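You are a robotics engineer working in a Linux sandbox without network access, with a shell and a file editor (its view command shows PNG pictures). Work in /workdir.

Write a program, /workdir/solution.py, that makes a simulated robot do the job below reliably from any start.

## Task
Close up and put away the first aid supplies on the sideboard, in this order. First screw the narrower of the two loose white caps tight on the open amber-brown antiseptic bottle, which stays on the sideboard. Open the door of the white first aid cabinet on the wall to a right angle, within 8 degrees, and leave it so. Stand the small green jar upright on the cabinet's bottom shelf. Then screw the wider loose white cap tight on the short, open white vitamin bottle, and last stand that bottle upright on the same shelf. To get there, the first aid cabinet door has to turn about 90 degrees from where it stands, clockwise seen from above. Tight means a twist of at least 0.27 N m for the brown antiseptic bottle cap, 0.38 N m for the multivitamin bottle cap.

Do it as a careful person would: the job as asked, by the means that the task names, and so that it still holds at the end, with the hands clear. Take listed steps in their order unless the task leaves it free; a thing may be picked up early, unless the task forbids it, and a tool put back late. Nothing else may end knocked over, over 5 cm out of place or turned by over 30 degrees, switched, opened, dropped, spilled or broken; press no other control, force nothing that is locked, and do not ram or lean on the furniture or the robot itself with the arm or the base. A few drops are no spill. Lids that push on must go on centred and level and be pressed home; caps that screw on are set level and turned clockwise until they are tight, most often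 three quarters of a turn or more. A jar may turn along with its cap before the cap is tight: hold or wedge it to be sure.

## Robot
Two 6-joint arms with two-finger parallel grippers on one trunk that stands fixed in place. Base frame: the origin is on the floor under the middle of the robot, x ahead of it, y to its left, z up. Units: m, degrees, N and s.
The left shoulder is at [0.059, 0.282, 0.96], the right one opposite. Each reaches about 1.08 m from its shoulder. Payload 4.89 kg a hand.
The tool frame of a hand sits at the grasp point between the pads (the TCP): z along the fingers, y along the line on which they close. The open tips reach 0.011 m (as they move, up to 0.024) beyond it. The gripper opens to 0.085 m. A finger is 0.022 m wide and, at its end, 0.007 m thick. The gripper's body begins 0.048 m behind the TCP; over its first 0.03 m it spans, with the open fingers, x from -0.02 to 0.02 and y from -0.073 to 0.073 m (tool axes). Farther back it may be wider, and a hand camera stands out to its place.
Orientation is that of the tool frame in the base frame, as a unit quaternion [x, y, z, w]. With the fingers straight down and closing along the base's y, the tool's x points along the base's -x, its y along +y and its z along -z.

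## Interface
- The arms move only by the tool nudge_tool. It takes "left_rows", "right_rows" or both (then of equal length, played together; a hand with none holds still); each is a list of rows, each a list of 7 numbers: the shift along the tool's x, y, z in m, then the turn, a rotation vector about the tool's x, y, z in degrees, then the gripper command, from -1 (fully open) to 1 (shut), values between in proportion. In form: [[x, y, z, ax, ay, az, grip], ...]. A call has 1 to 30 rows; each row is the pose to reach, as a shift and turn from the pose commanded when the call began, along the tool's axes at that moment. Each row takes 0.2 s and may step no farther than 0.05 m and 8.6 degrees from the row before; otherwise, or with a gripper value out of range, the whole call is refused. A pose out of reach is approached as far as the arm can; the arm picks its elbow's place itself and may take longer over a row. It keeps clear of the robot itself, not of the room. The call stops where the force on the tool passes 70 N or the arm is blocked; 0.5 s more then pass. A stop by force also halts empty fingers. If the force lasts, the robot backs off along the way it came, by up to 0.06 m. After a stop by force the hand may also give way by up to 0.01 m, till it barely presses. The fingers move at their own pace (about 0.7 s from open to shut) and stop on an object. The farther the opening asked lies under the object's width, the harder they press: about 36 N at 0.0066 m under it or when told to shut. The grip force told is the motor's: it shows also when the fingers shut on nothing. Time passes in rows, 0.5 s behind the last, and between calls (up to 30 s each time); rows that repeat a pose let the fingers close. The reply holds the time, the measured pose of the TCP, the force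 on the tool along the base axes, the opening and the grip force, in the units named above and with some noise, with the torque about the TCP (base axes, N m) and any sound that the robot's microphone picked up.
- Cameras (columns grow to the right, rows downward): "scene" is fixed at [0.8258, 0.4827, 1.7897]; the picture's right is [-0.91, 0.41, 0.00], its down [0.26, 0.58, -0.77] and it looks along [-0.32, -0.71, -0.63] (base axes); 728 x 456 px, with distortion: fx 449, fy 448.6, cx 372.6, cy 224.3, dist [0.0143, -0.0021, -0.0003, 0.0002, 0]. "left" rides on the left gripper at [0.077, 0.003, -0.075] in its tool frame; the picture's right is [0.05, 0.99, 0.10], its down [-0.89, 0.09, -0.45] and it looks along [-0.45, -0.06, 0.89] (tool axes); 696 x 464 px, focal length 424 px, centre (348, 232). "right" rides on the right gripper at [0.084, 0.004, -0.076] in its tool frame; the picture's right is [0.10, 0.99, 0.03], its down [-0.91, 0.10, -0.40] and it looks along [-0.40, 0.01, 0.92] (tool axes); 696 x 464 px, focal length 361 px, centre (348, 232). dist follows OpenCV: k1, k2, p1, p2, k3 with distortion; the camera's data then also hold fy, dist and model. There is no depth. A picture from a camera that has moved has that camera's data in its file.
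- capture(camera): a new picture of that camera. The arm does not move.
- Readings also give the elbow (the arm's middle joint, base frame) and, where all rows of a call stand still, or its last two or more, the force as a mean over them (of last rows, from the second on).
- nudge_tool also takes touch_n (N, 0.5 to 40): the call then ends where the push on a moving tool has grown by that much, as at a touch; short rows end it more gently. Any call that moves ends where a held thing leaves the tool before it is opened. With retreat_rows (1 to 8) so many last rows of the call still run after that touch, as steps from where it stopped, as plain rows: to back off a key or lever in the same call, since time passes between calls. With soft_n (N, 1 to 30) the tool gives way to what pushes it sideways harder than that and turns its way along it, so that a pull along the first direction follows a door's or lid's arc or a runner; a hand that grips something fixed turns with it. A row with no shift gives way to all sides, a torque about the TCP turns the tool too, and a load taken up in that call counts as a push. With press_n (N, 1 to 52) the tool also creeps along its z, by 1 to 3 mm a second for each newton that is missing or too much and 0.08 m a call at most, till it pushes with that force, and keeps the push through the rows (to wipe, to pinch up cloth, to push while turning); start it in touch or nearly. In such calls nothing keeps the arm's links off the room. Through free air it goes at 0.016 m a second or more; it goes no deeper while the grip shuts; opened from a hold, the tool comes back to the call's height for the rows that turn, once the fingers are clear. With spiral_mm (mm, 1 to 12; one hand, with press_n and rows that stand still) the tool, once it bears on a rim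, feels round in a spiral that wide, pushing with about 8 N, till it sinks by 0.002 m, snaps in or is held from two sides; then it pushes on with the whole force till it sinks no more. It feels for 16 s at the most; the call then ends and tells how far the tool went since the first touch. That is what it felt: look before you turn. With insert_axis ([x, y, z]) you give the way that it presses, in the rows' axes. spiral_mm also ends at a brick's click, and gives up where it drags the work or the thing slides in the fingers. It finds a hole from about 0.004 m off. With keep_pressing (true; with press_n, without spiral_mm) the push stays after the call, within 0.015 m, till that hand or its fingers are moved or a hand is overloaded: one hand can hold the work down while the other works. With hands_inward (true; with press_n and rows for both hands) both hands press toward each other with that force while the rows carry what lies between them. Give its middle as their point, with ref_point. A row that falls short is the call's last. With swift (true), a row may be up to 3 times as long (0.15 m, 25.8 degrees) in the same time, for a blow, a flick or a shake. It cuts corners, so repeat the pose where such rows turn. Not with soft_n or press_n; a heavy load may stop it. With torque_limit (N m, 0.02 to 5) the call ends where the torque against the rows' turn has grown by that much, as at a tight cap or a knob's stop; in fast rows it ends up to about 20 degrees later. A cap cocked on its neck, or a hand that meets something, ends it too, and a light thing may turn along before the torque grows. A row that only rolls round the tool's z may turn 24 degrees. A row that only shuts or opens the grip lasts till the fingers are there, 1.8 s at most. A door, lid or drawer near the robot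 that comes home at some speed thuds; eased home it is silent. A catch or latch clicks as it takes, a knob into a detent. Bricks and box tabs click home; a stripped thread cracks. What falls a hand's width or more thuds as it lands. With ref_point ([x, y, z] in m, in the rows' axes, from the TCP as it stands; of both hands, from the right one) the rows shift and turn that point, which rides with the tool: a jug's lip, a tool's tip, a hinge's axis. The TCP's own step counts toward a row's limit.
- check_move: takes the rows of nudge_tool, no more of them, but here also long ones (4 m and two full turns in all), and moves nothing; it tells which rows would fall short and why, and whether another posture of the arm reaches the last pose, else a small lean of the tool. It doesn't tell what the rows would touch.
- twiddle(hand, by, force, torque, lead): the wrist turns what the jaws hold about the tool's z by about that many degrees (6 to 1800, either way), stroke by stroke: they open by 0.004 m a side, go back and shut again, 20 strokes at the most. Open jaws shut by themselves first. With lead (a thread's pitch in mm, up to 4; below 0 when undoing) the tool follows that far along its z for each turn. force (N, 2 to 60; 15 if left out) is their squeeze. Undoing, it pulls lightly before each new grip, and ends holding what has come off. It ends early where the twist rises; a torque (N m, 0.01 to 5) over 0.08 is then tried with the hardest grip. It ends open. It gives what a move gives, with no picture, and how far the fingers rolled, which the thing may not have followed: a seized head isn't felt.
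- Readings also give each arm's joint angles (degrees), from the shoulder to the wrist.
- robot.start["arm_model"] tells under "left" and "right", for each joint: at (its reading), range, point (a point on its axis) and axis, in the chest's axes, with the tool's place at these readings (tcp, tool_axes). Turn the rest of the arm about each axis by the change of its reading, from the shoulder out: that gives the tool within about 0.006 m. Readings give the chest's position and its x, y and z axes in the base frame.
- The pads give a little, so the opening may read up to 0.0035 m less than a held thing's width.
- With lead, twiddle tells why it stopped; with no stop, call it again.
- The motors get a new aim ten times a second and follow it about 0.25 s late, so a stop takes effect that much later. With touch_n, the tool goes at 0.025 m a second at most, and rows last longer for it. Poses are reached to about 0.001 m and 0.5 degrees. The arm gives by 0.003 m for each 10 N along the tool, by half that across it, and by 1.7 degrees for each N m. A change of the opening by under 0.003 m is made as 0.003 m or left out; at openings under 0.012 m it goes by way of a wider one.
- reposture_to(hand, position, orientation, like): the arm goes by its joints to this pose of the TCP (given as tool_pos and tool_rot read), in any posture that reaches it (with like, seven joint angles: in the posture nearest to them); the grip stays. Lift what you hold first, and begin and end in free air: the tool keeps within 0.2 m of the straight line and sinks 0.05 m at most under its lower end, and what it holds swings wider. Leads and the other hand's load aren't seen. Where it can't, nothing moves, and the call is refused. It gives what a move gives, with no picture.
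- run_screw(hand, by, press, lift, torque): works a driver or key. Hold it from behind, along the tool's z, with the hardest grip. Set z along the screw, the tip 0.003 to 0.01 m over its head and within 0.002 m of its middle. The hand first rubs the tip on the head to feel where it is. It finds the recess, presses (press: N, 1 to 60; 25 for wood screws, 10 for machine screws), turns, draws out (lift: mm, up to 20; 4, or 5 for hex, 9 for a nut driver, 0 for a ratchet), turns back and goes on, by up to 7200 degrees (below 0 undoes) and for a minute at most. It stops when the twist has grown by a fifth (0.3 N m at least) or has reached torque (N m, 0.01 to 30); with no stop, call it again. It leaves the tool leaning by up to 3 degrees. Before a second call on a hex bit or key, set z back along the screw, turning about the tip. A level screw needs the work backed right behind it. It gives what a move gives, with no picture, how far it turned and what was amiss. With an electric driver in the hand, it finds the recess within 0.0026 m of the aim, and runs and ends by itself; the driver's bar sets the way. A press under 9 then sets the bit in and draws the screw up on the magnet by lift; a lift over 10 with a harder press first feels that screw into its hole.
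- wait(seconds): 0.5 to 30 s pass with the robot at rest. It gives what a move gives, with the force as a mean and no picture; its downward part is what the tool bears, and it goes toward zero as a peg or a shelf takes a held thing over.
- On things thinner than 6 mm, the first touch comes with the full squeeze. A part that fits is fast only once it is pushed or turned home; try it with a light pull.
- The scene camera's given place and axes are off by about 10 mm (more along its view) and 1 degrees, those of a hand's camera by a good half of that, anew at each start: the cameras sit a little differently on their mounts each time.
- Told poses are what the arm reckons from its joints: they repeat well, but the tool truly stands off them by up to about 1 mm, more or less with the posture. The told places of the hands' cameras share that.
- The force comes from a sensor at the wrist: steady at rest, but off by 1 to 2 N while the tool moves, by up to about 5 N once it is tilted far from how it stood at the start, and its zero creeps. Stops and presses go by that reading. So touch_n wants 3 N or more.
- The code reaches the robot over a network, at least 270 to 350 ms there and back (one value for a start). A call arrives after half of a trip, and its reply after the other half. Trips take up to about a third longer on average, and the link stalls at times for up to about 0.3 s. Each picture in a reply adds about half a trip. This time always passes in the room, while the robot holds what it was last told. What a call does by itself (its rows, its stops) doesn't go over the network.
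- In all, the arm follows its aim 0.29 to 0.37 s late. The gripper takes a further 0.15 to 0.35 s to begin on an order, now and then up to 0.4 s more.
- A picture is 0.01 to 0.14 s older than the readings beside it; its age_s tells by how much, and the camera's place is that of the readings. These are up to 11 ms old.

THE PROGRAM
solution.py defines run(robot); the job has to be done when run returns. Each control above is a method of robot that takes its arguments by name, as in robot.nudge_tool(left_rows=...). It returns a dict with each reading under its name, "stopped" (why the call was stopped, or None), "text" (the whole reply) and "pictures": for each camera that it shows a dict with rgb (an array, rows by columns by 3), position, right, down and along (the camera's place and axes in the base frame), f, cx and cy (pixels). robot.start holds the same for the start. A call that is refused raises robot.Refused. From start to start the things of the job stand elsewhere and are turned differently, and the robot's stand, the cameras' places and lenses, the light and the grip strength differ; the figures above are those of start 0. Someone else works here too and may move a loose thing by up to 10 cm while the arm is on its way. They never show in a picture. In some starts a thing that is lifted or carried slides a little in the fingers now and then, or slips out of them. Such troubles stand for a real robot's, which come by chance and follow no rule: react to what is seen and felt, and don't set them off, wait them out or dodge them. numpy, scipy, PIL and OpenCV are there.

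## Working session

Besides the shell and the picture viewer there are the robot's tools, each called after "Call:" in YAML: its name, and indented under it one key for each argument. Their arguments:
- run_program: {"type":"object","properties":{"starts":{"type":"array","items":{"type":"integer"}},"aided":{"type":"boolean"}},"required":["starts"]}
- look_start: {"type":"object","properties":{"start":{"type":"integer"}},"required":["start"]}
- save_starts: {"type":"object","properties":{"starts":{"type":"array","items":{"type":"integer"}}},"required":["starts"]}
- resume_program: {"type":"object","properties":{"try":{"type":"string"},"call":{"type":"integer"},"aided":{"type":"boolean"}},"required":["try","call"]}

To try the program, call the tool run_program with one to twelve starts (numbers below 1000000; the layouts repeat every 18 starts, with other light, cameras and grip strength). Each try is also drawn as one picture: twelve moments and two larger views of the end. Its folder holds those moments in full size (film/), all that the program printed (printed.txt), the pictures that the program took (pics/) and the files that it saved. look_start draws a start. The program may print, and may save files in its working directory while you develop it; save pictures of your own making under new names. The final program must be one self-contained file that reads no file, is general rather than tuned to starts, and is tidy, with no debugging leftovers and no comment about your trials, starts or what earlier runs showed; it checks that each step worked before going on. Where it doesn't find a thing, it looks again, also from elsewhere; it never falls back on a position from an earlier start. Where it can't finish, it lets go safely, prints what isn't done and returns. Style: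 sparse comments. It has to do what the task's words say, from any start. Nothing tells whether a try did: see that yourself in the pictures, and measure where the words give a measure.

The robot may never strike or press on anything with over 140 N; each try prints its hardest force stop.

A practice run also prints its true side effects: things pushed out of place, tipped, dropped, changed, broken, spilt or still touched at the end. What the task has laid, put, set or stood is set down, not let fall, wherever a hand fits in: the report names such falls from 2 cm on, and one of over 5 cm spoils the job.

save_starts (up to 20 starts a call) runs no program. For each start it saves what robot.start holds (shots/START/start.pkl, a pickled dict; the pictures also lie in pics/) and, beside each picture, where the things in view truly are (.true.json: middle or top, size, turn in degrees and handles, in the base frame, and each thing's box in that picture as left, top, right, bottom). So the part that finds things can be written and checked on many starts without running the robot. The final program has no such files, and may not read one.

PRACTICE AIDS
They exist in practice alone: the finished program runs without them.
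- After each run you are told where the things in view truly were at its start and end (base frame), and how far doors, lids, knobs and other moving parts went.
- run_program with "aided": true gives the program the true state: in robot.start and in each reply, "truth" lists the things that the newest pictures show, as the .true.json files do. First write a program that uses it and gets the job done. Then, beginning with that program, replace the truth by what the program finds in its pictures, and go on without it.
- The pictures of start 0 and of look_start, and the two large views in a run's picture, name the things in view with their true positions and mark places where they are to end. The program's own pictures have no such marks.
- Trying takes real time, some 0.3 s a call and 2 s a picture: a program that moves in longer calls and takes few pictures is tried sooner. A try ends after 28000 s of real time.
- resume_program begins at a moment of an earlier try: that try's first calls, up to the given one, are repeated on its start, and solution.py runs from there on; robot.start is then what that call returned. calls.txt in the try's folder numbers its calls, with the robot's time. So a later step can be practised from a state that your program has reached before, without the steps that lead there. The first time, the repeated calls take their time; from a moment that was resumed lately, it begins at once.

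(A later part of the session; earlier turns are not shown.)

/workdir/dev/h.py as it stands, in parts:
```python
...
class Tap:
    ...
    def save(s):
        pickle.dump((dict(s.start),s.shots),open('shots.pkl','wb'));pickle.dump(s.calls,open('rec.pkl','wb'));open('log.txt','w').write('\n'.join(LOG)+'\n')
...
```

View /workdir/dev/sheet050.png

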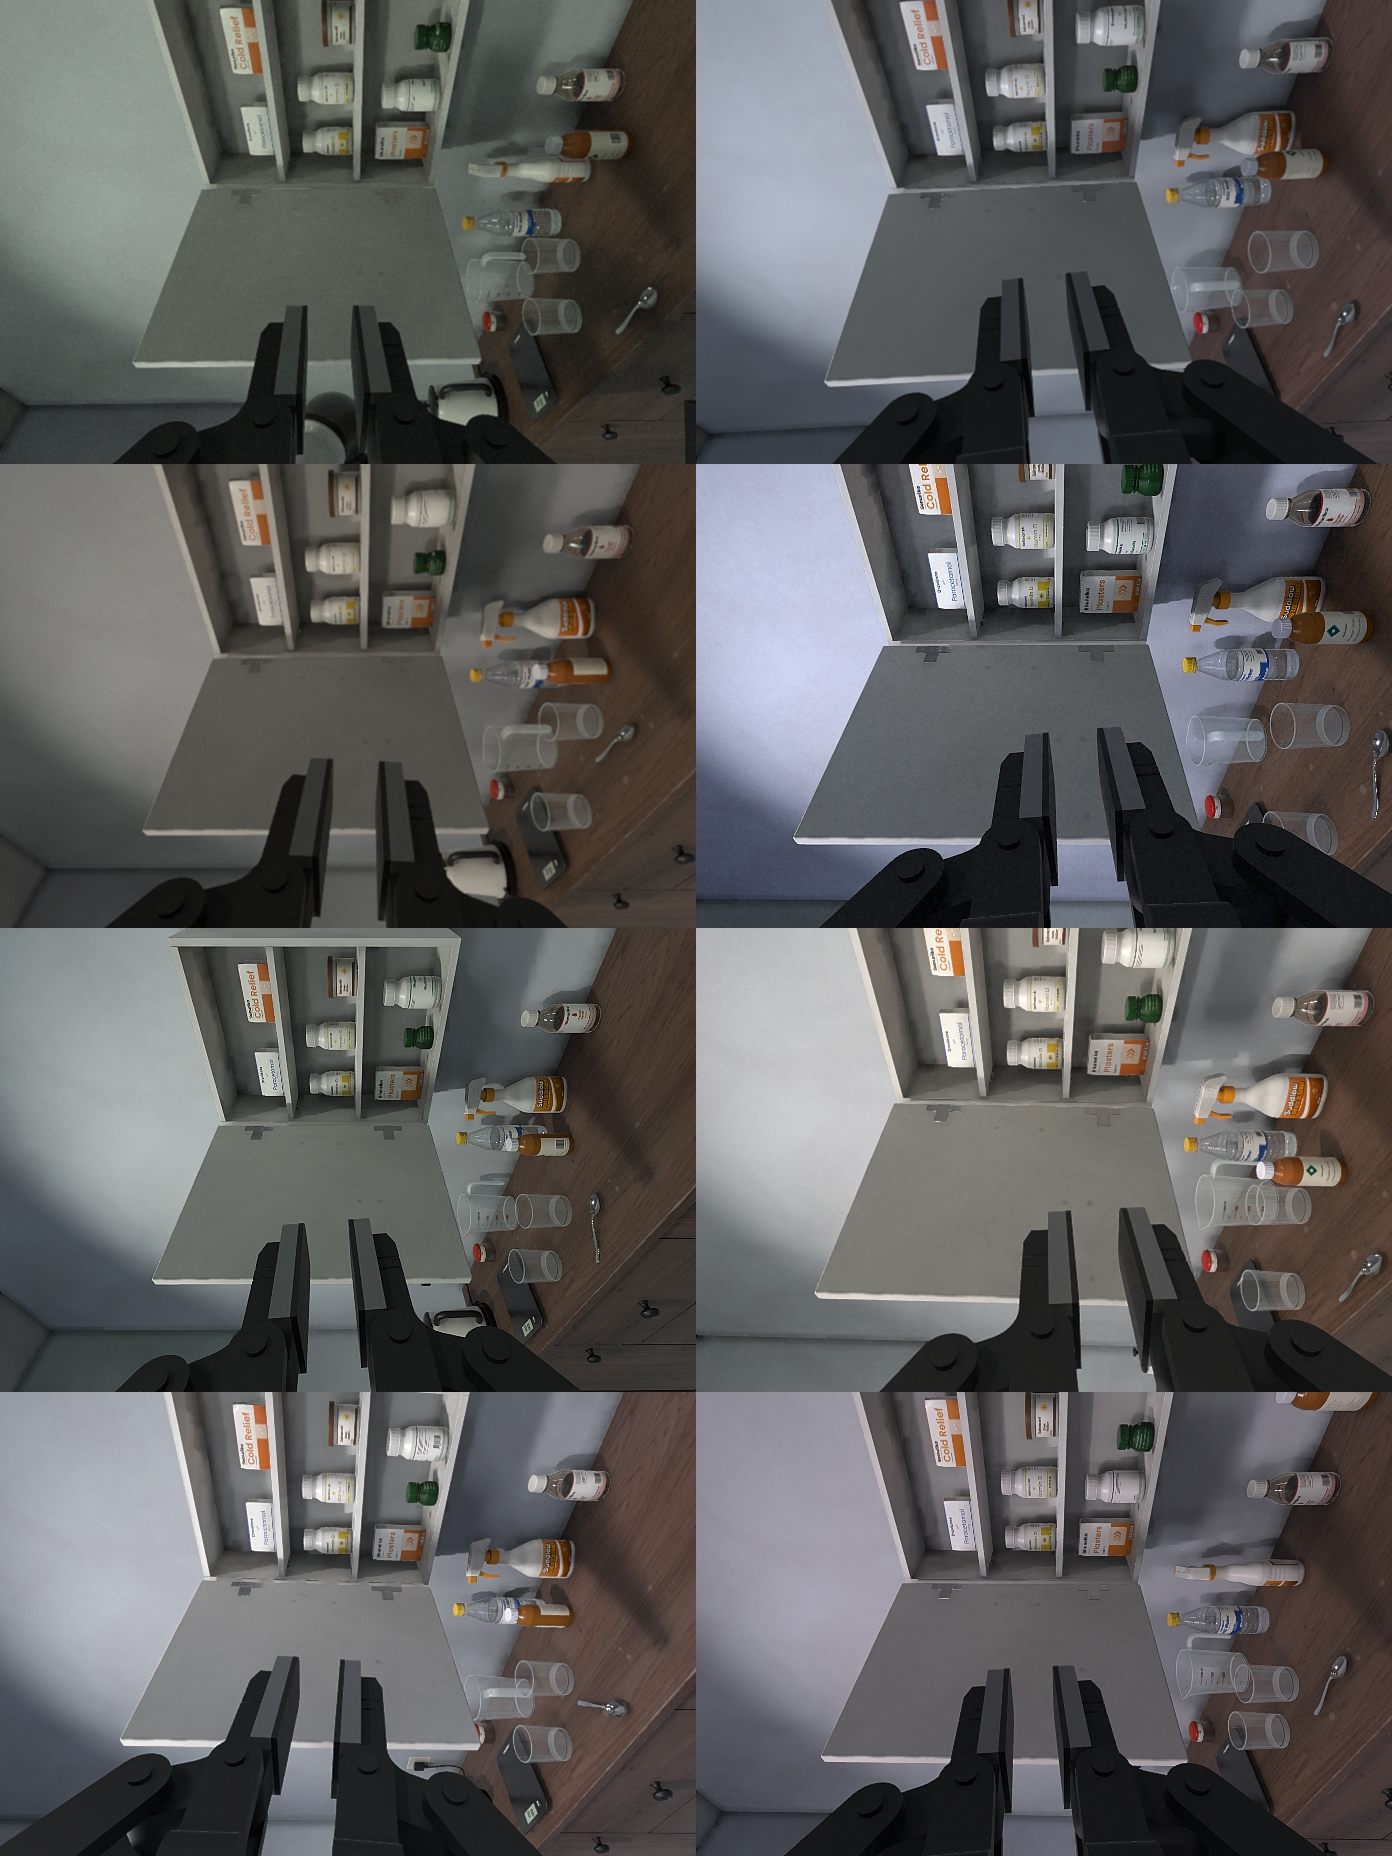

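View /workdir/dev/sheet050b.png

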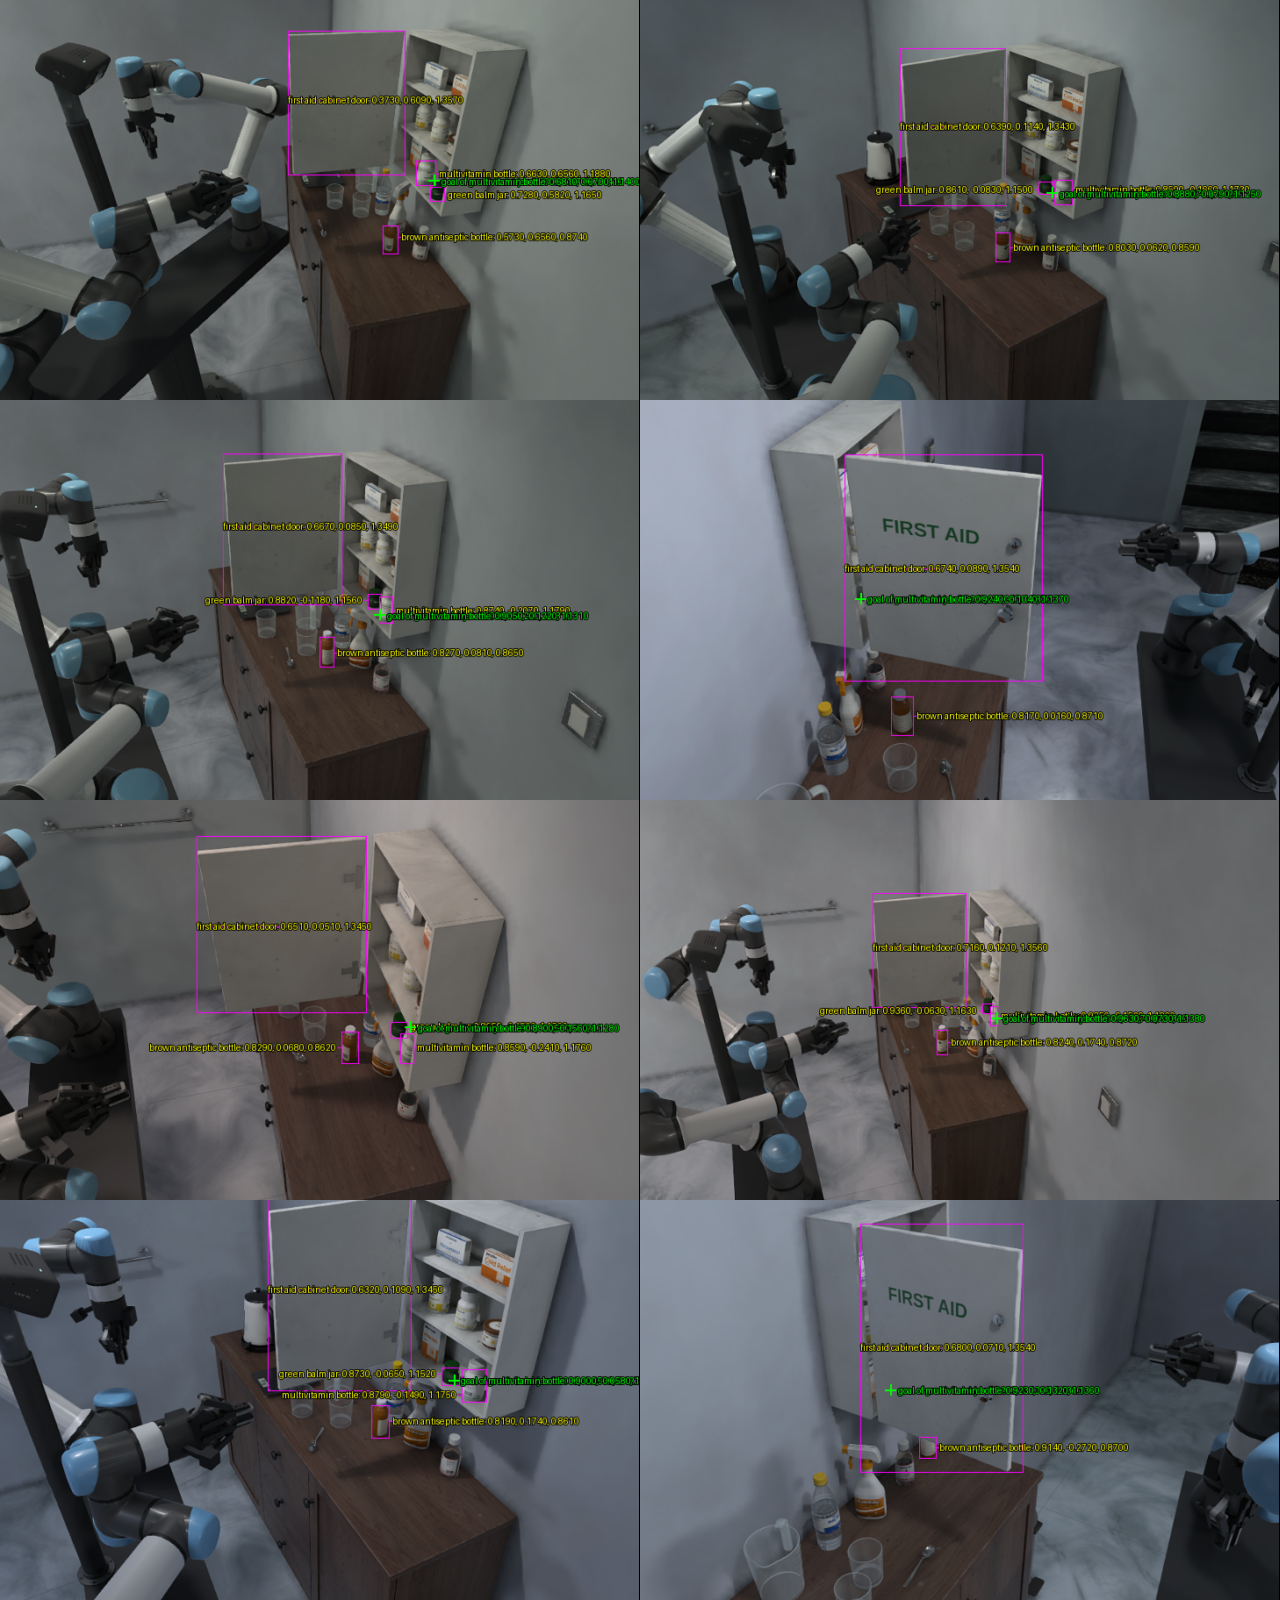

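```bash
cd /workdir && python3 -c "
from PIL import Image, ImageDraw
import glob
fs=sorted(glob.glob('runs/050_start467/pics/*.png'))[13:]
print([f.split('/')[-1] for f in fs])
W=Image.new('RGB',(348*4,232*((len(fs)+3)//4)))
for i,f in enumerate(fs):
    m=Image.open(f).convert('RGB').resize((348,232)); ImageDraw.Draw(m).text((3,3),f.split('/')[-1],fill=(255,255,0)); W.paste(m,((i%4)*348,(i//4)*232))
W.save('dev/sheet467.png')
"; grep -n "def screw\|def tighten\|def cap_\|def run\|def close" solution.py
```

```text
['037_right.png', '052_left.png', '060_left.png', '067_left.png', '108_right.png', '117_right.png', '136_right.png', '138_right.png', '144_right.png', '155_right.png', '164_left.png', '170_right.png', '175_right.png', '183_right.png', '217_right.png', '228_right.png', '230_right.png']
81:    def closed(self):
1154:def run_strain(space, joints, door=None):
2002:    def screw(self, thread, move, axis):
2032:    def tighten(self, arm, centre, torque):
2093:def run(robot):
```

View /workdir/dev/sheet467.png

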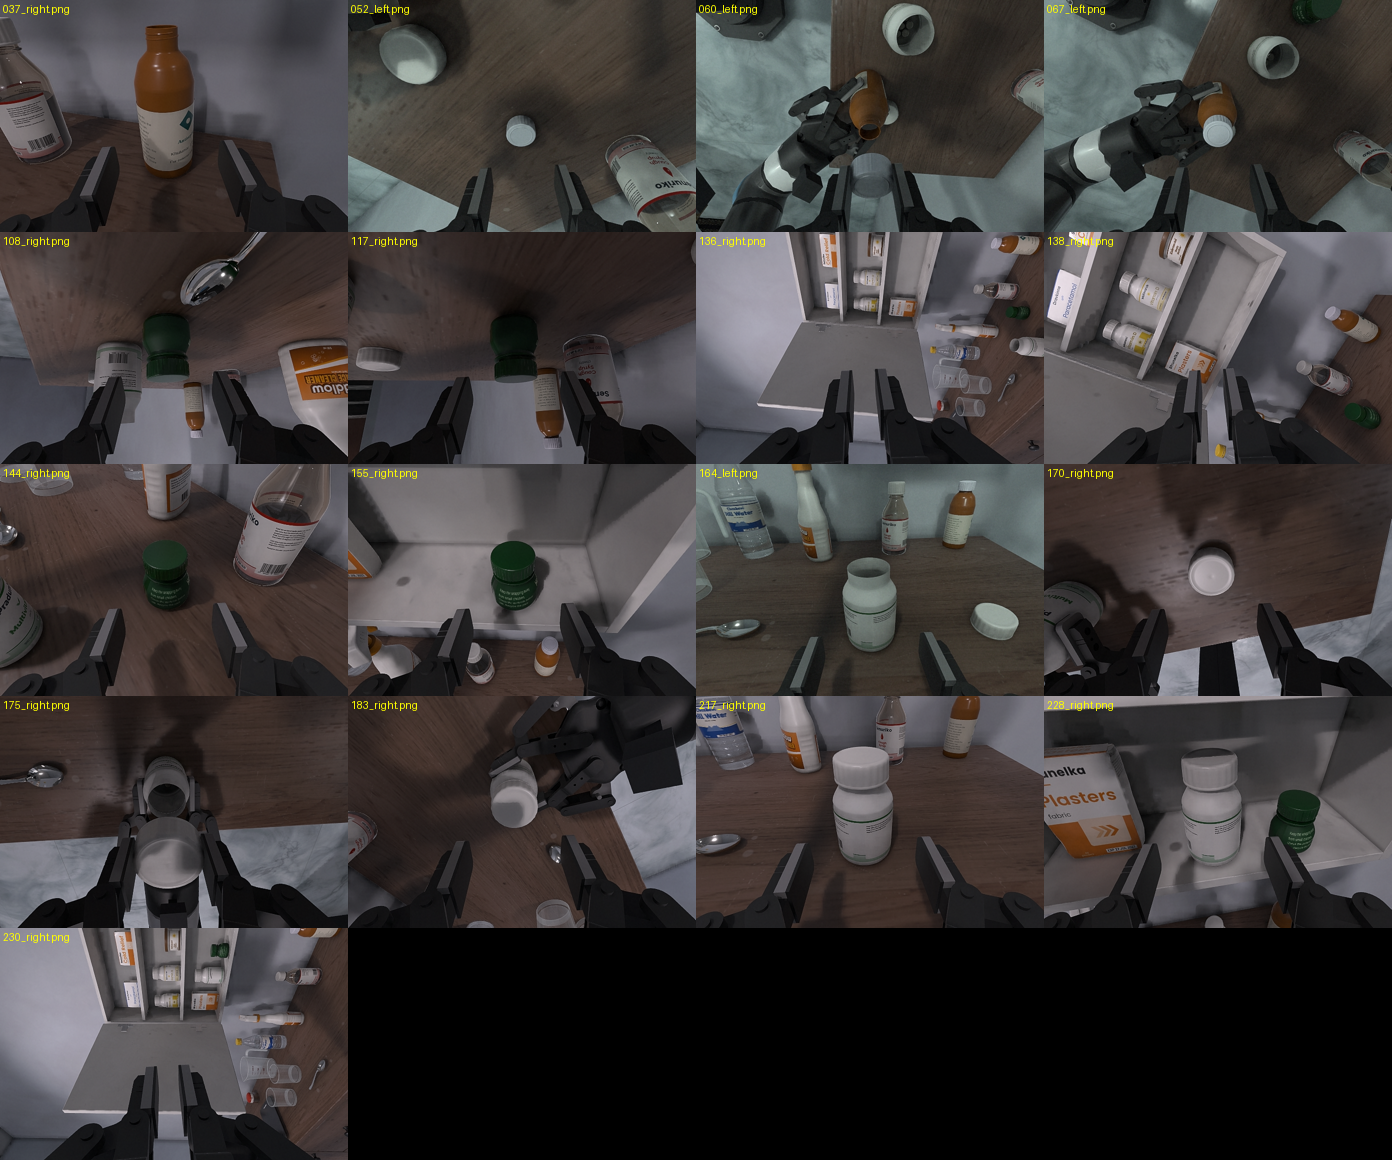

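Call:
run_program:
  starts: [1003,7777,20481,54321,99998,123456,314159,500005,777781,987650]

```text
start 1003: the program ran to its end; ended at 624 s after 171 calls; force stops 0; side effects: none; picture: runs/051_start1003/film.png
truly, at the start (base frame, m): brown antiseptic bottle middle [0.818, 0.017, 0.871], turned -98.0 degrees; first aid cabinet door middle [0.851, -0.1, 1.354], turned to 0.0 degrees (shut 0.0, open 105.0); green balm jar middle [0.723, 0.022, 0.83], turned 100.0 degrees; multivitamin bottle middle [0.636, -0.104, 0.853], turned -142.0 degrees
truly, at the end (base frame, m): brown antiseptic bottle middle [0.819, 0.017, 0.871], turned -98.0 degrees; first aid cabinet door middle [0.674, 0.087, 1.354], turned to 91.5 degrees (shut 0.0, open 105.0); green balm jar middle [0.892, -0.192, 1.162], turned 100.0 degrees; bottom first aid cabinet shelf top [0.924, -0.104, 1.137], turned -93.0 degrees; multivitamin bottle middle [0.902, -0.102, 1.185], turned -132.0 degrees
truly, parts that move: first aid cabinet door turns from 0 (shut) to 105 (open) degrees: 0 at the start, 0 to 91.5 on the way, 91.5 at the end; kitchen scale tare button slides from 0 (shut) to 2 (open) mm: -0 at the start, -0 to -0 on the way, -0 at the end; surface cleaner bottle trigger turns from 0 (shut) to 20 (open) degrees: -0 at the start, -0 to -0 on the way, -0 at the end; top sideboard drawer slides from 0 (shut) to 308 (open) mm: 0 at the start, 0 to 0 on the way, 0 at the end; right sideboard door turns from 0 (shut) to 108 (open) degrees: 0 at the start, 0 to 0 on the way, 0 at the end
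Both bottles are capped, the cabinet stands open and the supplies are on its bottom shelf.

start 7777: the program ran to its end; ended at 624 s after 174 calls; force stops 0; side effects: none; picture: runs/051_start7777/film.png
truly, at the start (base frame, m): brown antiseptic bottle middle [0.873, -0.108, 0.872], turned 160.0 degrees; first aid cabinet door middle [0.874, -0.007, 1.355], turned to 0.0 degrees (shut 0.0, open 105.0); green balm jar middle [0.714, 0.15, 0.831], turned 96.0 degrees; multivitamin bottle middle [0.645, 0.087, 0.854], turned -95.0 degrees
truly, at the end (base frame, m): brown antiseptic bottle middle [0.88, -0.103, 0.872], turned 162.0 degrees; first aid cabinet door middle [0.696, 0.18, 1.355], turned to 91.6 degrees (shut 0.0, open 105.0); green balm jar middle [0.918, 0.001, 1.163], turned 26.0 degrees; bottom first aid cabinet shelf top [0.947, -0.01, 1.138], turned -93.0 degrees; multivitamin bottle middle [0.918, -0.09, 1.186], turned -104.0 degrees
truly, parts that move: first aid cabinet door turns from 0 (shut) to 105 (open) degrees: 0 at the start, 0 to 91.6 on the way, 91.6 at the end; kitchen scale tare button slides from 0 (shut) to 2 (open) mm: -0 at the start, -0 to -0 on the way, -0 at the end; surface cleaner bottle trigger turns from 0 (shut) to 20 (open) degrees: -0 at the start, -0 to -0 on the way, -0 at the end; right sideboard door turns from 0 (shut) to 108 (open) degrees: 0 at the start, 0 to 0 on the way, 0 at the end
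Both bottles are capped, the cabinet stands open and the supplies are on its bottom shelf.

start 20481: the program ran to its end; ended at 602 s after 163 calls; force stops 0; side effects: none; picture: runs/051_start20481/film.png
truly, at the start (base frame, m): brown antiseptic bottle middle [0.823, 0.173, 0.872], turned -75.0 degrees; first aid cabinet door middle [0.89, -0.069, 1.356], turned to 0.0 degrees (shut 0.0, open 105.0); green balm jar middle [0.738, 0.088, 0.831], turned 72.0 degrees; multivitamin bottle middle [0.684, -0.217, 0.854], turned -14.0 degrees
truly, at the end (base frame, m): brown antiseptic bottle middle [0.824, 0.175, 0.872], turned -73.0 degrees; first aid cabinet door middle [0.716, 0.121, 1.356], turned to 91.8 degrees (shut 0.0, open 105.0); green balm jar middle [0.935, -0.062, 1.163], turned 93.0 degrees; bottom first aid cabinet shelf top [0.963, -0.073, 1.138], turned -94.0 degrees; multivitamin bottle middle [0.934, -0.151, 1.186], turned -5.0 degrees
truly, parts that move: first aid cabinet door turns from 0 (shut) to 105 (open) degrees: 0 at the start, 0 to 91.8 on the way, 91.8 at the end; kitchen scale tare button slides from 0 (shut) to 2 (open) mm: -0 at the start, -0 to -0 on the way, -0 at the end; surface cleaner bottle trigger turns from 0 (shut) to 20 (open) degrees: -0 at the start, -0 to -0 on the way, -0 at the end; right sideboard door turns from 0 (shut) to 108 (open) degrees: 0 at the start, 0 to 0 on the way, 0 at the end
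Both bottles are capped, the cabinet stands open and the supplies are on its bottom shelf.

start 54321: the program ran to its end; ended at 610 s after 166 calls; force stops 0; side effects: none; picture: runs/051_start54321/film.png
truly, at the start (base frame, m): brown antiseptic bottle middle [0.823, 0.173, 0.872], turned -75.0 degrees; first aid cabinet door middle [0.89, -0.069, 1.356], turned to 0.0 degrees (shut 0.0, open 105.0); green balm jar middle [0.738, 0.088, 0.831], turned 72.0 degrees; multivitamin bottle middle [0.684, -0.217, 0.854], turned -14.0 degrees
truly, at the end (base frame, m): brown antiseptic bottle middle [0.824, 0.173, 0.872], turned -75.0 degrees; first aid cabinet door middle [0.716, 0.123, 1.356], turned to 92.2 degrees (shut 0.0, open 105.0); green balm jar middle [0.936, -0.062, 1.163], turned 93.0 degrees; bottom first aid cabinet shelf top [0.963, -0.073, 1.138], turned -94.0 degrees; multivitamin bottle middle [0.935, -0.152, 1.186], turned -24.0 degrees
truly, parts that move: first aid cabinet door turns from 0 (shut) to 105 (open) degrees: 0 at the start, 0 to 92.2 on the way, 92.2 at the end; kitchen scale tare button slides from 0 (shut) to 2 (open) mm: -0 at the start, -0 to -0 on the way, -0 at the end; surface cleaner bottle trigger turns from 0 (shut) to 20 (open) degrees: -0 at the start, -0 to -0 on the way, -0 at the end; right sideboard door turns from 0 (shut) to 108 (open) degrees: 0 at the start, 0 to 0 on the way, 0 at the end
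Both bottles are capped, the cabinet stands open and the supplies are on its bottom shelf.

start 99998: the program ran to its end; ended at 585 s after 161 calls; force stops 0; side effects: none; picture: runs/051_start99998/film.png
truly, at the start (base frame, m): brown antiseptic bottle middle [0.893, 0.163, 0.871], turned -145.0 degrees; first aid cabinet door middle [0.894, 0.023, 1.355], turned to 0.0 degrees (shut 0.0, open 105.0); green balm jar middle [0.741, 0.135, 0.83], turned 85.0 degrees; multivitamin bottle middle [0.649, -0.147, 0.853], turned 165.0 degrees
truly, at the end (base frame, m): brown antiseptic bottle middle [0.894, 0.161, 0.871], turned -146.0 degrees; first aid cabinet door middle [0.701, 0.195, 1.355], turned to 91.8 degrees (shut 0.0, open 105.0); green balm jar middle [0.938, 0.025, 1.162], turned 105.0 degrees; bottom first aid cabinet shelf top [0.967, 0.026, 1.137], turned -88.0 degrees; multivitamin bottle middle [0.945, -0.057, 1.185], turned -168.0 degrees
truly, parts that move: first aid cabinet door turns from 0 (shut) to 105 (open) degrees: 0 at the start, 0 to 91.9 on the way, 91.8 at the end; kitchen scale tare button slides from 0 (shut) to 2 (open) mm: -0 at the start, -0 to -0 on the way, -0 at the end; surface cleaner bottle trigger turns from 0 (shut) to 20 (open) degrees: -0 at the start, -0 to -0 on the way, -0 at the end; right sideboard door turns from 0 (shut) to 108 (open) degrees: 0 at the start, 0 to 0 on the way, 0 at the end
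Both bottles are capped, the cabinet stands open and the supplies are on its bottom shelf.

start 123456: the program ran to its end; ended at 634 s after 176 calls; force stops 0; side effects: none; picture: runs/051_start123456/film.png
truly, at the start (base frame, m): brown antiseptic bottle middle [0.825, 0.081, 0.865], turned 75.0 degrees; first aid cabinet door middle [0.833, -0.114, 1.349], turned to 0.0 degrees (shut 0.0, open 105.0); green balm jar middle [0.699, 0.028, 0.824], turned 79.0 degrees; multivitamin bottle middle [0.618, 0.061, 0.847], turned 21.0 degrees
truly, at the end (base frame, m): brown antiseptic bottle middle [0.827, 0.081, 0.865], turned 76.0 degrees; first aid cabinet door middle [0.666, 0.084, 1.349], turned to 91.8 degrees (shut 0.0, open 105.0); green balm jar middle [0.881, -0.118, 1.156], turned 5.0 degrees; bottom first aid cabinet shelf top [0.905, -0.122, 1.131], turned -97.0 degrees; multivitamin bottle middle [0.874, -0.2, 1.179], turned 5.0 degrees
truly, parts that move: first aid cabinet door turns from 0 (shut) to 105 (open) degrees: 0 at the start, 0 to 91.8 on the way, 91.8 at the end; kitchen scale tare button slides from 0 (shut) to 2 (open) mm: -0 at the start, -0 to -0 on the way, -0 at the end; surface cleaner bottle trigger turns from 0 (shut) to 20 (open) degrees: -0 at the start, -0 to -0 on the way, -0 at the end; right sideboard door turns from 0 (shut) to 108 (open) degrees: 0 at the start, 0 to 0 on the way, 0 at the end; top sideboard drawer slides from 0 (shut) to 308 (open) mm: 0 at the start, 0 to 0 on the way, 0 at the end
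Both bottles are capped, the cabinet stands open and the supplies are on its bottom shelf.

start 314159: the program ran to its end; ended at 613 s after 167 calls; force stops 0; side effects: none; picture: runs/051_start314159/film.png
truly, at the start (base frame, m): brown antiseptic bottle middle [0.88, -0.17, 0.859], turned 68.0 degrees; first aid cabinet door middle [0.804, -0.007, 1.343], turned to 0.0 degrees (shut 0.0, open 105.0); green balm jar middle [0.681, 0.118, 0.818], turned 105.0 degrees; multivitamin bottle middle [0.567, -0.084, 0.841], turned 14.0 degrees
truly, at the end (base frame, m): brown antiseptic bottle middle [0.881, -0.17, 0.859], turned 74.0 degrees; first aid cabinet door middle [0.612, 0.168, 1.343], turned to 92.5 degrees (shut 0.0, open 105.0); green balm jar middle [0.853, -0.095, 1.15], turned 106.0 degrees; bottom first aid cabinet shelf top [0.877, -0.005, 1.126], turned -89.0 degrees; multivitamin bottle middle [0.854, -0.004, 1.173], turned 23.0 degrees
truly, parts that move: first aid cabinet door turns from 0 (shut) to 105 (open) degrees: 0 at the start, 0 to 92.5 on the way, 92.5 at the end; kitchen scale tare button slides from 0 (shut) to 2 (open) mm: -0 at the start, -0 to -0 on the way, -0 at the end; surface cleaner bottle trigger turns from 0 (shut) to 20 (open) degrees: -0 at the start, -0 to -0 on the way, -0 at the end; right sideboard door turns from 0 (shut) to 108 (open) degrees: 0 at the start, 0 to 0 on the way, 0 at the end
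Both bottles are capped, the cabinet stands open and the supplies are on its bottom shelf.

start 500005: the program ran to its end; ended at 2469 s after 563 calls; force stops 0; side effects: balm jar tipped; balm jar was dropped, not set down; picture: runs/051_start500005/film.png
truly, at the start (base frame, m): brown antiseptic bottle middle [0.873, -0.108, 0.872], turned 160.0 degrees; first aid cabinet door middle [0.874, -0.007, 1.355], turned to 0.0 degrees (shut 0.0, open 105.0); green balm jar middle [0.714, 0.15, 0.831], turned 96.0 degrees; multivitamin bottle middle [0.645, 0.087, 0.854], turned -95.0 degrees
truly, at the end (base frame, m): brown antiseptic bottle middle [0.874, -0.108, 0.872], turned 161.0 degrees; first aid cabinet door middle [0.697, 0.183, 1.355], turned to 92.4 degrees (shut 0.0, open 105.0); green balm jar middle [0.725, 0.162, 0.827], turned 45.0 degrees; bottom first aid cabinet shelf top [0.947, -0.01, 1.138], turned -93.0 degrees; multivitamin bottle middle [0.645, 0.087, 0.854], turned -95.0 degrees; multivitamin bottle cap middle [0.685, -0.051, 0.815], turned 91.0 degrees; white tablet middle [0.645, 0.087, 0.812], turned 79.0 degrees; white tablet middle [0.636, 0.095, 0.812], turned 79.0 degrees; white tablet middle [0.656, 0.091, 0.812], turned 79.0 degrees; white tablet middle [0.647, 0.098, 0.812], turned 79.0 degrees; brown antiseptic bottle cap middle [0.874, -0.108, 0.933], turned -20.0 degrees; balm jar lid middle [0.742, 0.148, 0.824], turned 45.0 degrees; box of plasters middle [0.953, 0.098, 1.19], turned -92.0 degrees; lid middle [0.94, -0.001, 0.935], turned -137.0 degrees
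truly, parts that move: first aid cabinet door turns from 0 (shut) to 105 (open) degrees: 0 at the start, 0 to 92.4 on the way, 92.4 at the end; kitchen scale tare button slides from 0 (shut) to 2 (open) mm: -0 at the start, -0 to -0 on the way, -0 at the end; surface cleaner bottle trigger turns from 0 (shut) to 20 (open) degrees: -0 at the start, -0 to -0 on the way, -0 at the end; right sideboard door turns from 0 (shut) to 108 (open) degrees: 0 at the start, 0 to 0 on the way, 0 at the end
Stopped: something that has fallen over cannot be stood up. Not done: putting the green jar away, capping the vitamin bottle, putting the vitamin bottle away, checking that the door still stands open.

start 777781: the program ran to its end; ended at 628 s after 180 calls; force stops 0; side effects: none; picture: runs/051_start777781/film.png
truly, at the start (base frame, m): brown antiseptic bottle middle [0.873, -0.108, 0.872], turned 160.0 degrees; first aid cabinet door middle [0.874, -0.007, 1.355], turned to 0.0 degrees (shut 0.0, open 105.0); green balm jar middle [0.714, 0.15, 0.831], turned 96.0 degrees; multivitamin bottle middle [0.645, 0.087, 0.854], turned -95.0 degrees
truly, at the end (base frame, m): brown antiseptic bottle middle [0.874, -0.108, 0.872], turned 160.0 degrees; first aid cabinet door middle [0.696, 0.181, 1.355], turned to 91.7 degrees (shut 0.0, open 105.0); green balm jar middle [0.919, 0.0, 1.163], turned 26.0 degrees; bottom first aid cabinet shelf top [0.947, -0.01, 1.138], turned -93.0 degrees; multivitamin bottle middle [0.919, -0.091, 1.186], turned -86.0 degrees
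truly, parts that move: first aid cabinet door turns from 0 (shut) to 105 (open) degrees: 0 at the start, 0 to 91.7 on the way, 91.7 at the end; kitchen scale tare button slides from 0 (shut) to 2 (open) mm: -0 at the start, -0 to -0 on the way, -0 at the end; surface cleaner bottle trigger turns from 0 (shut) to 20 (open) degrees: -0 at the start, -0 to -0 on the way, -0 at the end; right sideboard door turns from 0 (shut) to 108 (open) degrees: 0 at the start, 0 to 0 on the way, 0 at the end; top sideboard drawer slides from 0 (shut) to 308 (open) mm: 0 at the start, 0 to 0 on the way, 0 at the end
Both bottles are capped, the cabinet stands open and the supplies are on its bottom shelf.

start 987650: the program ran to its end; ended at 585 s after 165 calls; force stops 0; side effects: none; picture: runs/051_start987650/film.png
truly, at the start (base frame, m): brown antiseptic bottle middle [0.893, 0.163, 0.871], turned -145.0 degrees; first aid cabinet door middle [0.894, 0.023, 1.355], turned to 0.0 degrees (shut 0.0, open 105.0); green balm jar middle [0.741, 0.135, 0.83], turned 85.0 degrees; multivitamin bottle middle [0.649, -0.147, 0.853], turned 165.0 degrees
truly, at the end (base frame, m): brown antiseptic bottle middle [0.894, 0.162, 0.871], turned -149.0 degrees; first aid cabinet door middle [0.701, 0.196, 1.355], turned to 92.1 degrees (shut 0.0, open 105.0); green balm jar middle [0.942, -0.064, 1.162], turned 95.0 degrees; bottom first aid cabinet shelf top [0.967, 0.026, 1.137], turned -88.0 degrees; multivitamin bottle middle [0.942, 0.028, 1.185], turned -172.0 degrees
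truly, parts that move: first aid cabinet door turns from 0 (shut) to 105 (open) degrees: 0 at the start, 0 to 92.1 on the way, 92.1 at the end; kitchen scale tare button slides from 0 (shut) to 2 (open) mm: -0 at the start, -0 to -0 on the way, -0 at the end; surface cleaner bottle trigger turns from 0 (shut) to 20 (open) degrees: -0 at the start, -0 to -0 on the way, -0 at the end; top sideboard drawer slides from 0 (shut) to 308 (open) mm: 0 at the start, 0 to 0 on the way, 0 at the end; right sideboard door turns from 0 (shut) to 108 (open) degrees: 0 at the start, 0 to 0 on the way, 0 at the end
Both bottles are capped, the cabinet stands open and the supplies are on its bottom shelf.
```

View /workdir/runs/051_start500005/film.png

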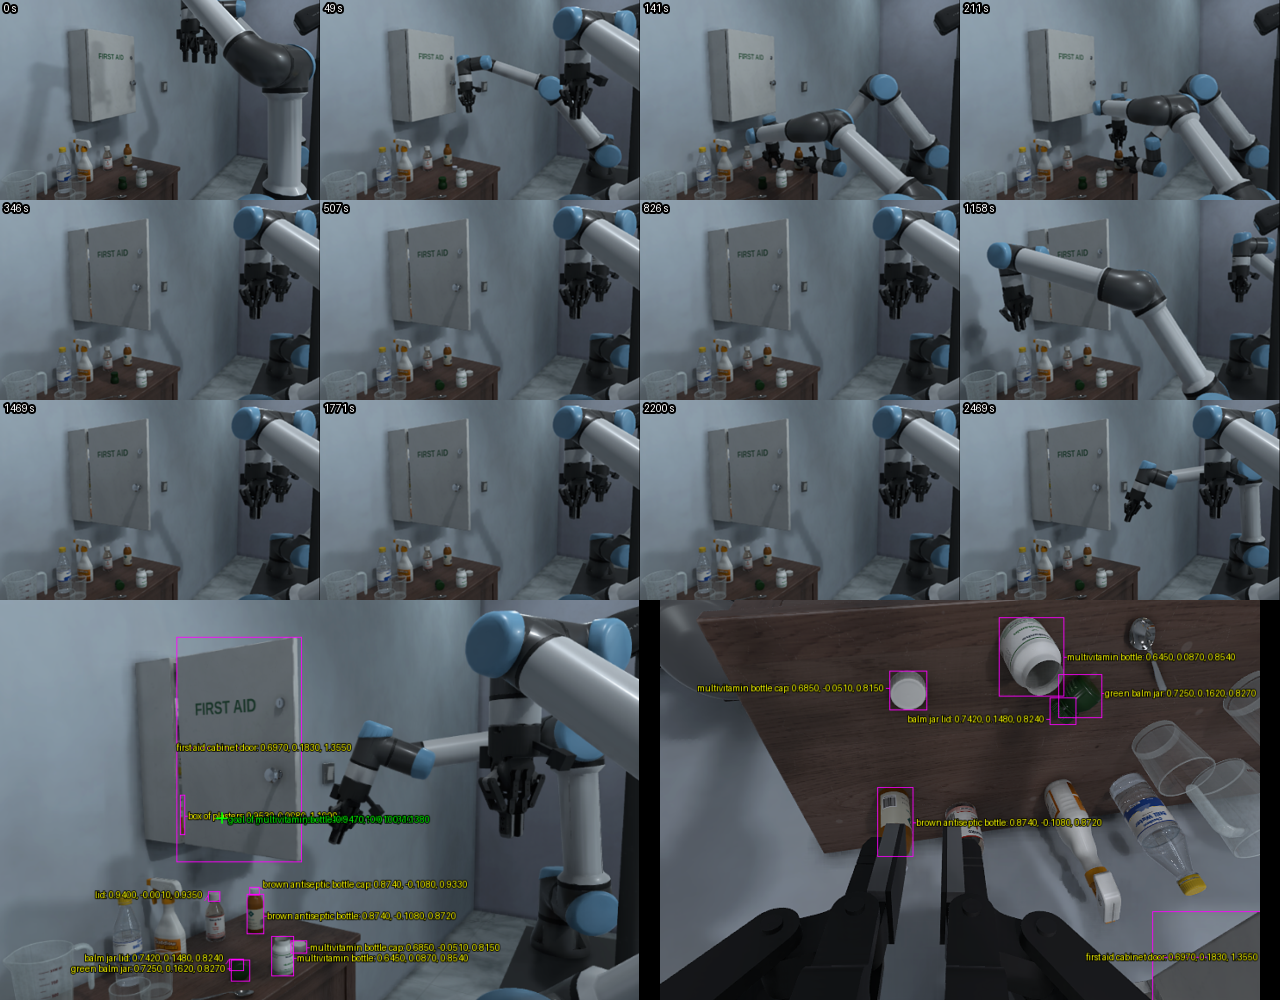

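```bash
cd /workdir && ls runs/051_start500005/pics/*.png | xargs -n1 basename | tr '\n' ' '; echo; awk '{printf "%s:%s:%s ", $1,int($2),substr($4,1,3)}' runs/051_start500005/calls.txt | cut -c1-2600; echo; wc -l src/*.py; cat dev/final.sh dev/build.sh; ls dev | tr '\n' ' '
```

```text
000_left.png 000_right.png 000_scene.png 004_left.png 006_left.png 009_left.png 011_left.png 014_left.png 020_right.png 023_right.png 025_right.png 028_right.png 031_right.png 037_right.png 050_left.png 057_left.png 065_left.png 104_left.png 113_left.png 129_right.png 131_right.png 134_right.png 145_right.png 148_left.png 151_left.png 154_left.png 158_left.png 161_right.png 163_right.png 165_right.png 168_right.png 172_right.png 175_left.png 177_left.png 181_left.png 183_left.png 186_right.png 189_right.png 191_right.png 193_right.png 197_right.png 201_left.png 203_left.png 207_left.png 210_left.png 213_right.png 215_right.png 217_right.png 220_right.png 224_right.png 227_left.png 229_left.png 232_left.png 234_left.png 239_right.png 241_right.png 243_right.png 245_right.png 249_right.png 252_left.png 254_left.png 257_left.png 259_left.png 263_right.png 265_right.png 267_right.png 269_right.png 273_right.png 276_left.png 278_left.png 281_left.png 284_left.png 288_right.png 290_right.png 292_right.png 294_right.png 298_right.png 301_left.png 303_left.png 306_left.png 308_left.png 311_right.png 314_right.png 316_right.png 318_right.png 321_right.png 325_left.png 327_left.png 331_left.png 333_left.png 336_right.png 338_right.png 340_right.png 342_right.png 346_right.png 349_left.png 351_left.png 355_left.png 358_left.png 362_right.png 364_right.png 366_right.png 368_right.png 371_right.png 374_left.png 377_left.png 380_left.png 382_left.png 385_right.png 387_right.png 389_right.png 391_right.png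 395_right.png 398_left.png 400_left.png 403_left.png 405_left.png 408_right.png 410_right.png 412_right.png 414_right.png 418_right.png 421_left.png 423_left.png 426_left.png 428_left.png 431_right.png 433_right.png 435_right.png 437_right.png 441_right.png 444_left.png 446_left.png 449_left.png 451_left.png 454_right.png 456_right.png 458_right.png 460_right.png 464_right.png 467_left.png 469_left.png 472_left.png 474_left.png 477_right.png 479_right.png 481_right.png 483_right.png 487_right.png 490_left.png 492_left.png 495_left.png 497_left.png 500_right.png 502_right.png 504_right.png 506_right.png 510_right.png 513_left.png 515_left.png 518_left.png 520_left.png 523_right.png 525_right.png 527_right.png 529_right.png 533_right.png 536_left.png 538_left.png 541_left.png 543_left.png 546_right.png 548_right.png 550_right.png 552_right.png 555_right.png 559_left.png 561_left.png 564_left.png 567_left.png 571_right.png 573_right.png 575_right.png 577_right.png 580_right.png 584_left.png 586_left.png 589_left.png 591_left.png 594_right.png 596_right.png 598_right.png 600_right.png 603_right.png 606_left.png 608_left.png 611_left.png 614_left.png 618_right.png 620_right.png 622_right.png 624_right.png 
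1:4:nud 2:9:nud 3:10:cap 4:14:nud 5:14:cap 6:19:nud 7:19:cap 8:22:nud 9:23:cap 10:28:nud 11:29:cap 12:33:nud 13:37:nud 14:43:nud 15:44:cap 16:49:nud 17:49:cap 18:53:nud 19:54:cap 20:58:nud 21:58:cap 22:65:nud 23:65:cap 24:102:nud 25:104:rep 26:109:nud 27:109:cap 28:113:nud 29:115:nud 30:117:nud 31:123:nud 32:125:nud 33:127:nud 34:129:nud 35:133:nud 36:137:nud 37:137:cap 38:141:nud 39:143:nud 40:146:nud 41:149:nud 42:149:cap 43:152:nud 44:155:nud 45:160:nud 46:161:nud 47:164:nud 48:167:nud 49:167:cap 50:171:nud 51:173:nud 52:175:nud 53:181:nud 54:182:nud 55:188:nud 56:190:nud 57:196:nud 58:197:nud 59:203:nud 60:205:nud 61:211:nud 62:213:nud 63:218:nud 64:220:nud 65:224:nud 66:225:nud 67:226:nud 68:229:nud 69:236:nud 70:237:nud 71:239:nud 72:244:nud 73:247:nud 74:248:nud 75:251:nud 76:270:nud 77:272:rep 78:277:nud 79:283:nud 80:283:cap 81:287:nud 82:289:nud 83:291:nud 84:294:nud 85:296:nud 86:298:nud 87:300:nud 88:301:cap 89:306:nud 90:311:nud 91:314:nud 92:316:nud 93:321:nud 94:326:nud 95:331:nud 96:333:nud 97:336:nud 98:341:nud 99:345:nud 100:351:nud 101:351:cap 102:355:nud 103:356:cap 104:371:nud 105:371:cap 106:375:nud 107:376:nud 108:379:nud 109:381:nud 110:383:wai 111:384:nud 112:387:nud 113:394:nud 114:400:nud 115:400:cap 116:406:nud 117:413:nud 118:413:cap 119:416:nud 120:417:cap 121:424:nud 122:430:nud 123:431:cap 124:438:nud 125:445:nud 126:445:cap 127:452:nud 128:459:nud 129:459:cap 130:464:nud 131:464:cap 132:468:nud 133:468:cap 134:471:nud 135:472:cap 136:506:nud 137:512:nud 138:513:cap 139:518:nud 140:525:nud 141:526:cap 142:530:nud 143:530:cap 144:537:nud 145:543:nud 146:543:cap 147:550:nud 148:550:cap 149:558:nud 150:564:nud 151:565:cap 152:571:nud 153:571:cap 154:574:nud 155:575:cap 156:578:nud 157:579:cap 158:613:nud 159:619:nud 160:620:cap 161:626:nud 162:630:nud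 163:634:nud 164:634:cap 165:638:nud 166:638:cap 167:645:nud 168:651:nud 169:651:cap 170:658:nud 171:663:nud 172:663:cap 173:670:nud 174:675:nud 175:675:cap 176:680:nud 177:680:cap 178:684:nud 179:684:cap 180:688:nud 181:688:cap 182:723:nud 183:729:nud 184:729:cap 185:735:nud 186:742:nud 187:742:cap 188:746:nud 189:746:cap 190:752:nud 191:756:nud 192:757:cap 193:763:nud 194:763:cap 195:768:nud 196:772:nud 197:778:nud 198:779:cap 199:783:nud 200:783:cap 201:787:nud 202:787:cap 203:791:nud 204:791:cap 205:826:nud 206:832:nud 207:832:cap 208:838:nud 209:845:nud 210:845:cap 211:849:nud 212:849:cap 213:855:nud 214:861:nud 215:861:cap 216:868:nud 217:868:cap 218:875:nud 219:881:nud 220:882:cap 221:886:nud 222:887:cap 223:890:nud 224:890:cap 225:895:nud 226:895:cap 227:930:nud 228:936:n

   519 src/p1_geometry.py
   313 src/p2_pictures.py
   170 src/p3_things.py
   460 src/p4_plans.py
   240 src/p5_motion.py
   425 src/p6_job.py
  2127 total
#!/bin/bash
cd /workdir && python3 - <<'P'
import glob,re
s=''.join(open(f).read() for f in sorted(glob.glob('src/p*.py')))
s=s.replace('\n\nDEBUG = []\n','')
s=''.join(l for l in s.splitlines(True) if not re.match(r'\s*(NOTE\(|DEBUG\.)',l))
s=s.replace('self.robot.Refused) as trouble:','self.robot.Refused):')
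open('solution.py','w').write(s)
P
python3 -m py_compile solution.py && wc -l solution.py
#!/bin/bash
# usage: dev/build.sh [extra dev files appended]
cd /workdir && cat src/p*.py "$@" > solution.py && python3 -m py_compile solution.py && wc -l solution.py
ba0.py build.sh e1.py e10.py e11.py e12.py e2.py e3.py e4.py e5.py e6.py e7.py e8.py e9.py ed.py final.sh final_v1.py h.py kin0.py lib.py maps mk.sh mock.py mockall.sh mont.py sheet050.png sheet050b.png sheet467.png src_019 summ.py summ2.py t1.py t10.py t11.py t12.py t13.py t14.py t15.py t16.py t17.py t18.py t19.py t2.py t20.py t21.py t22.py t23.py t24.py t25.py t26.py t27.py t28.py t29.py t3.py t30.py t31.py t32.py t33.py t34.py t35.py t36.py t37.py t38.py t39.py t4.py t40.py t41.py t42.py t43.py t44.py t45.py t46.py t47.py t48.py t49.py t5.py t50.py t51.py t52.py t53.py t54.py t55.py t6.py t7.py t8.py t9.py v.py vis0.py x3r.npy 
```

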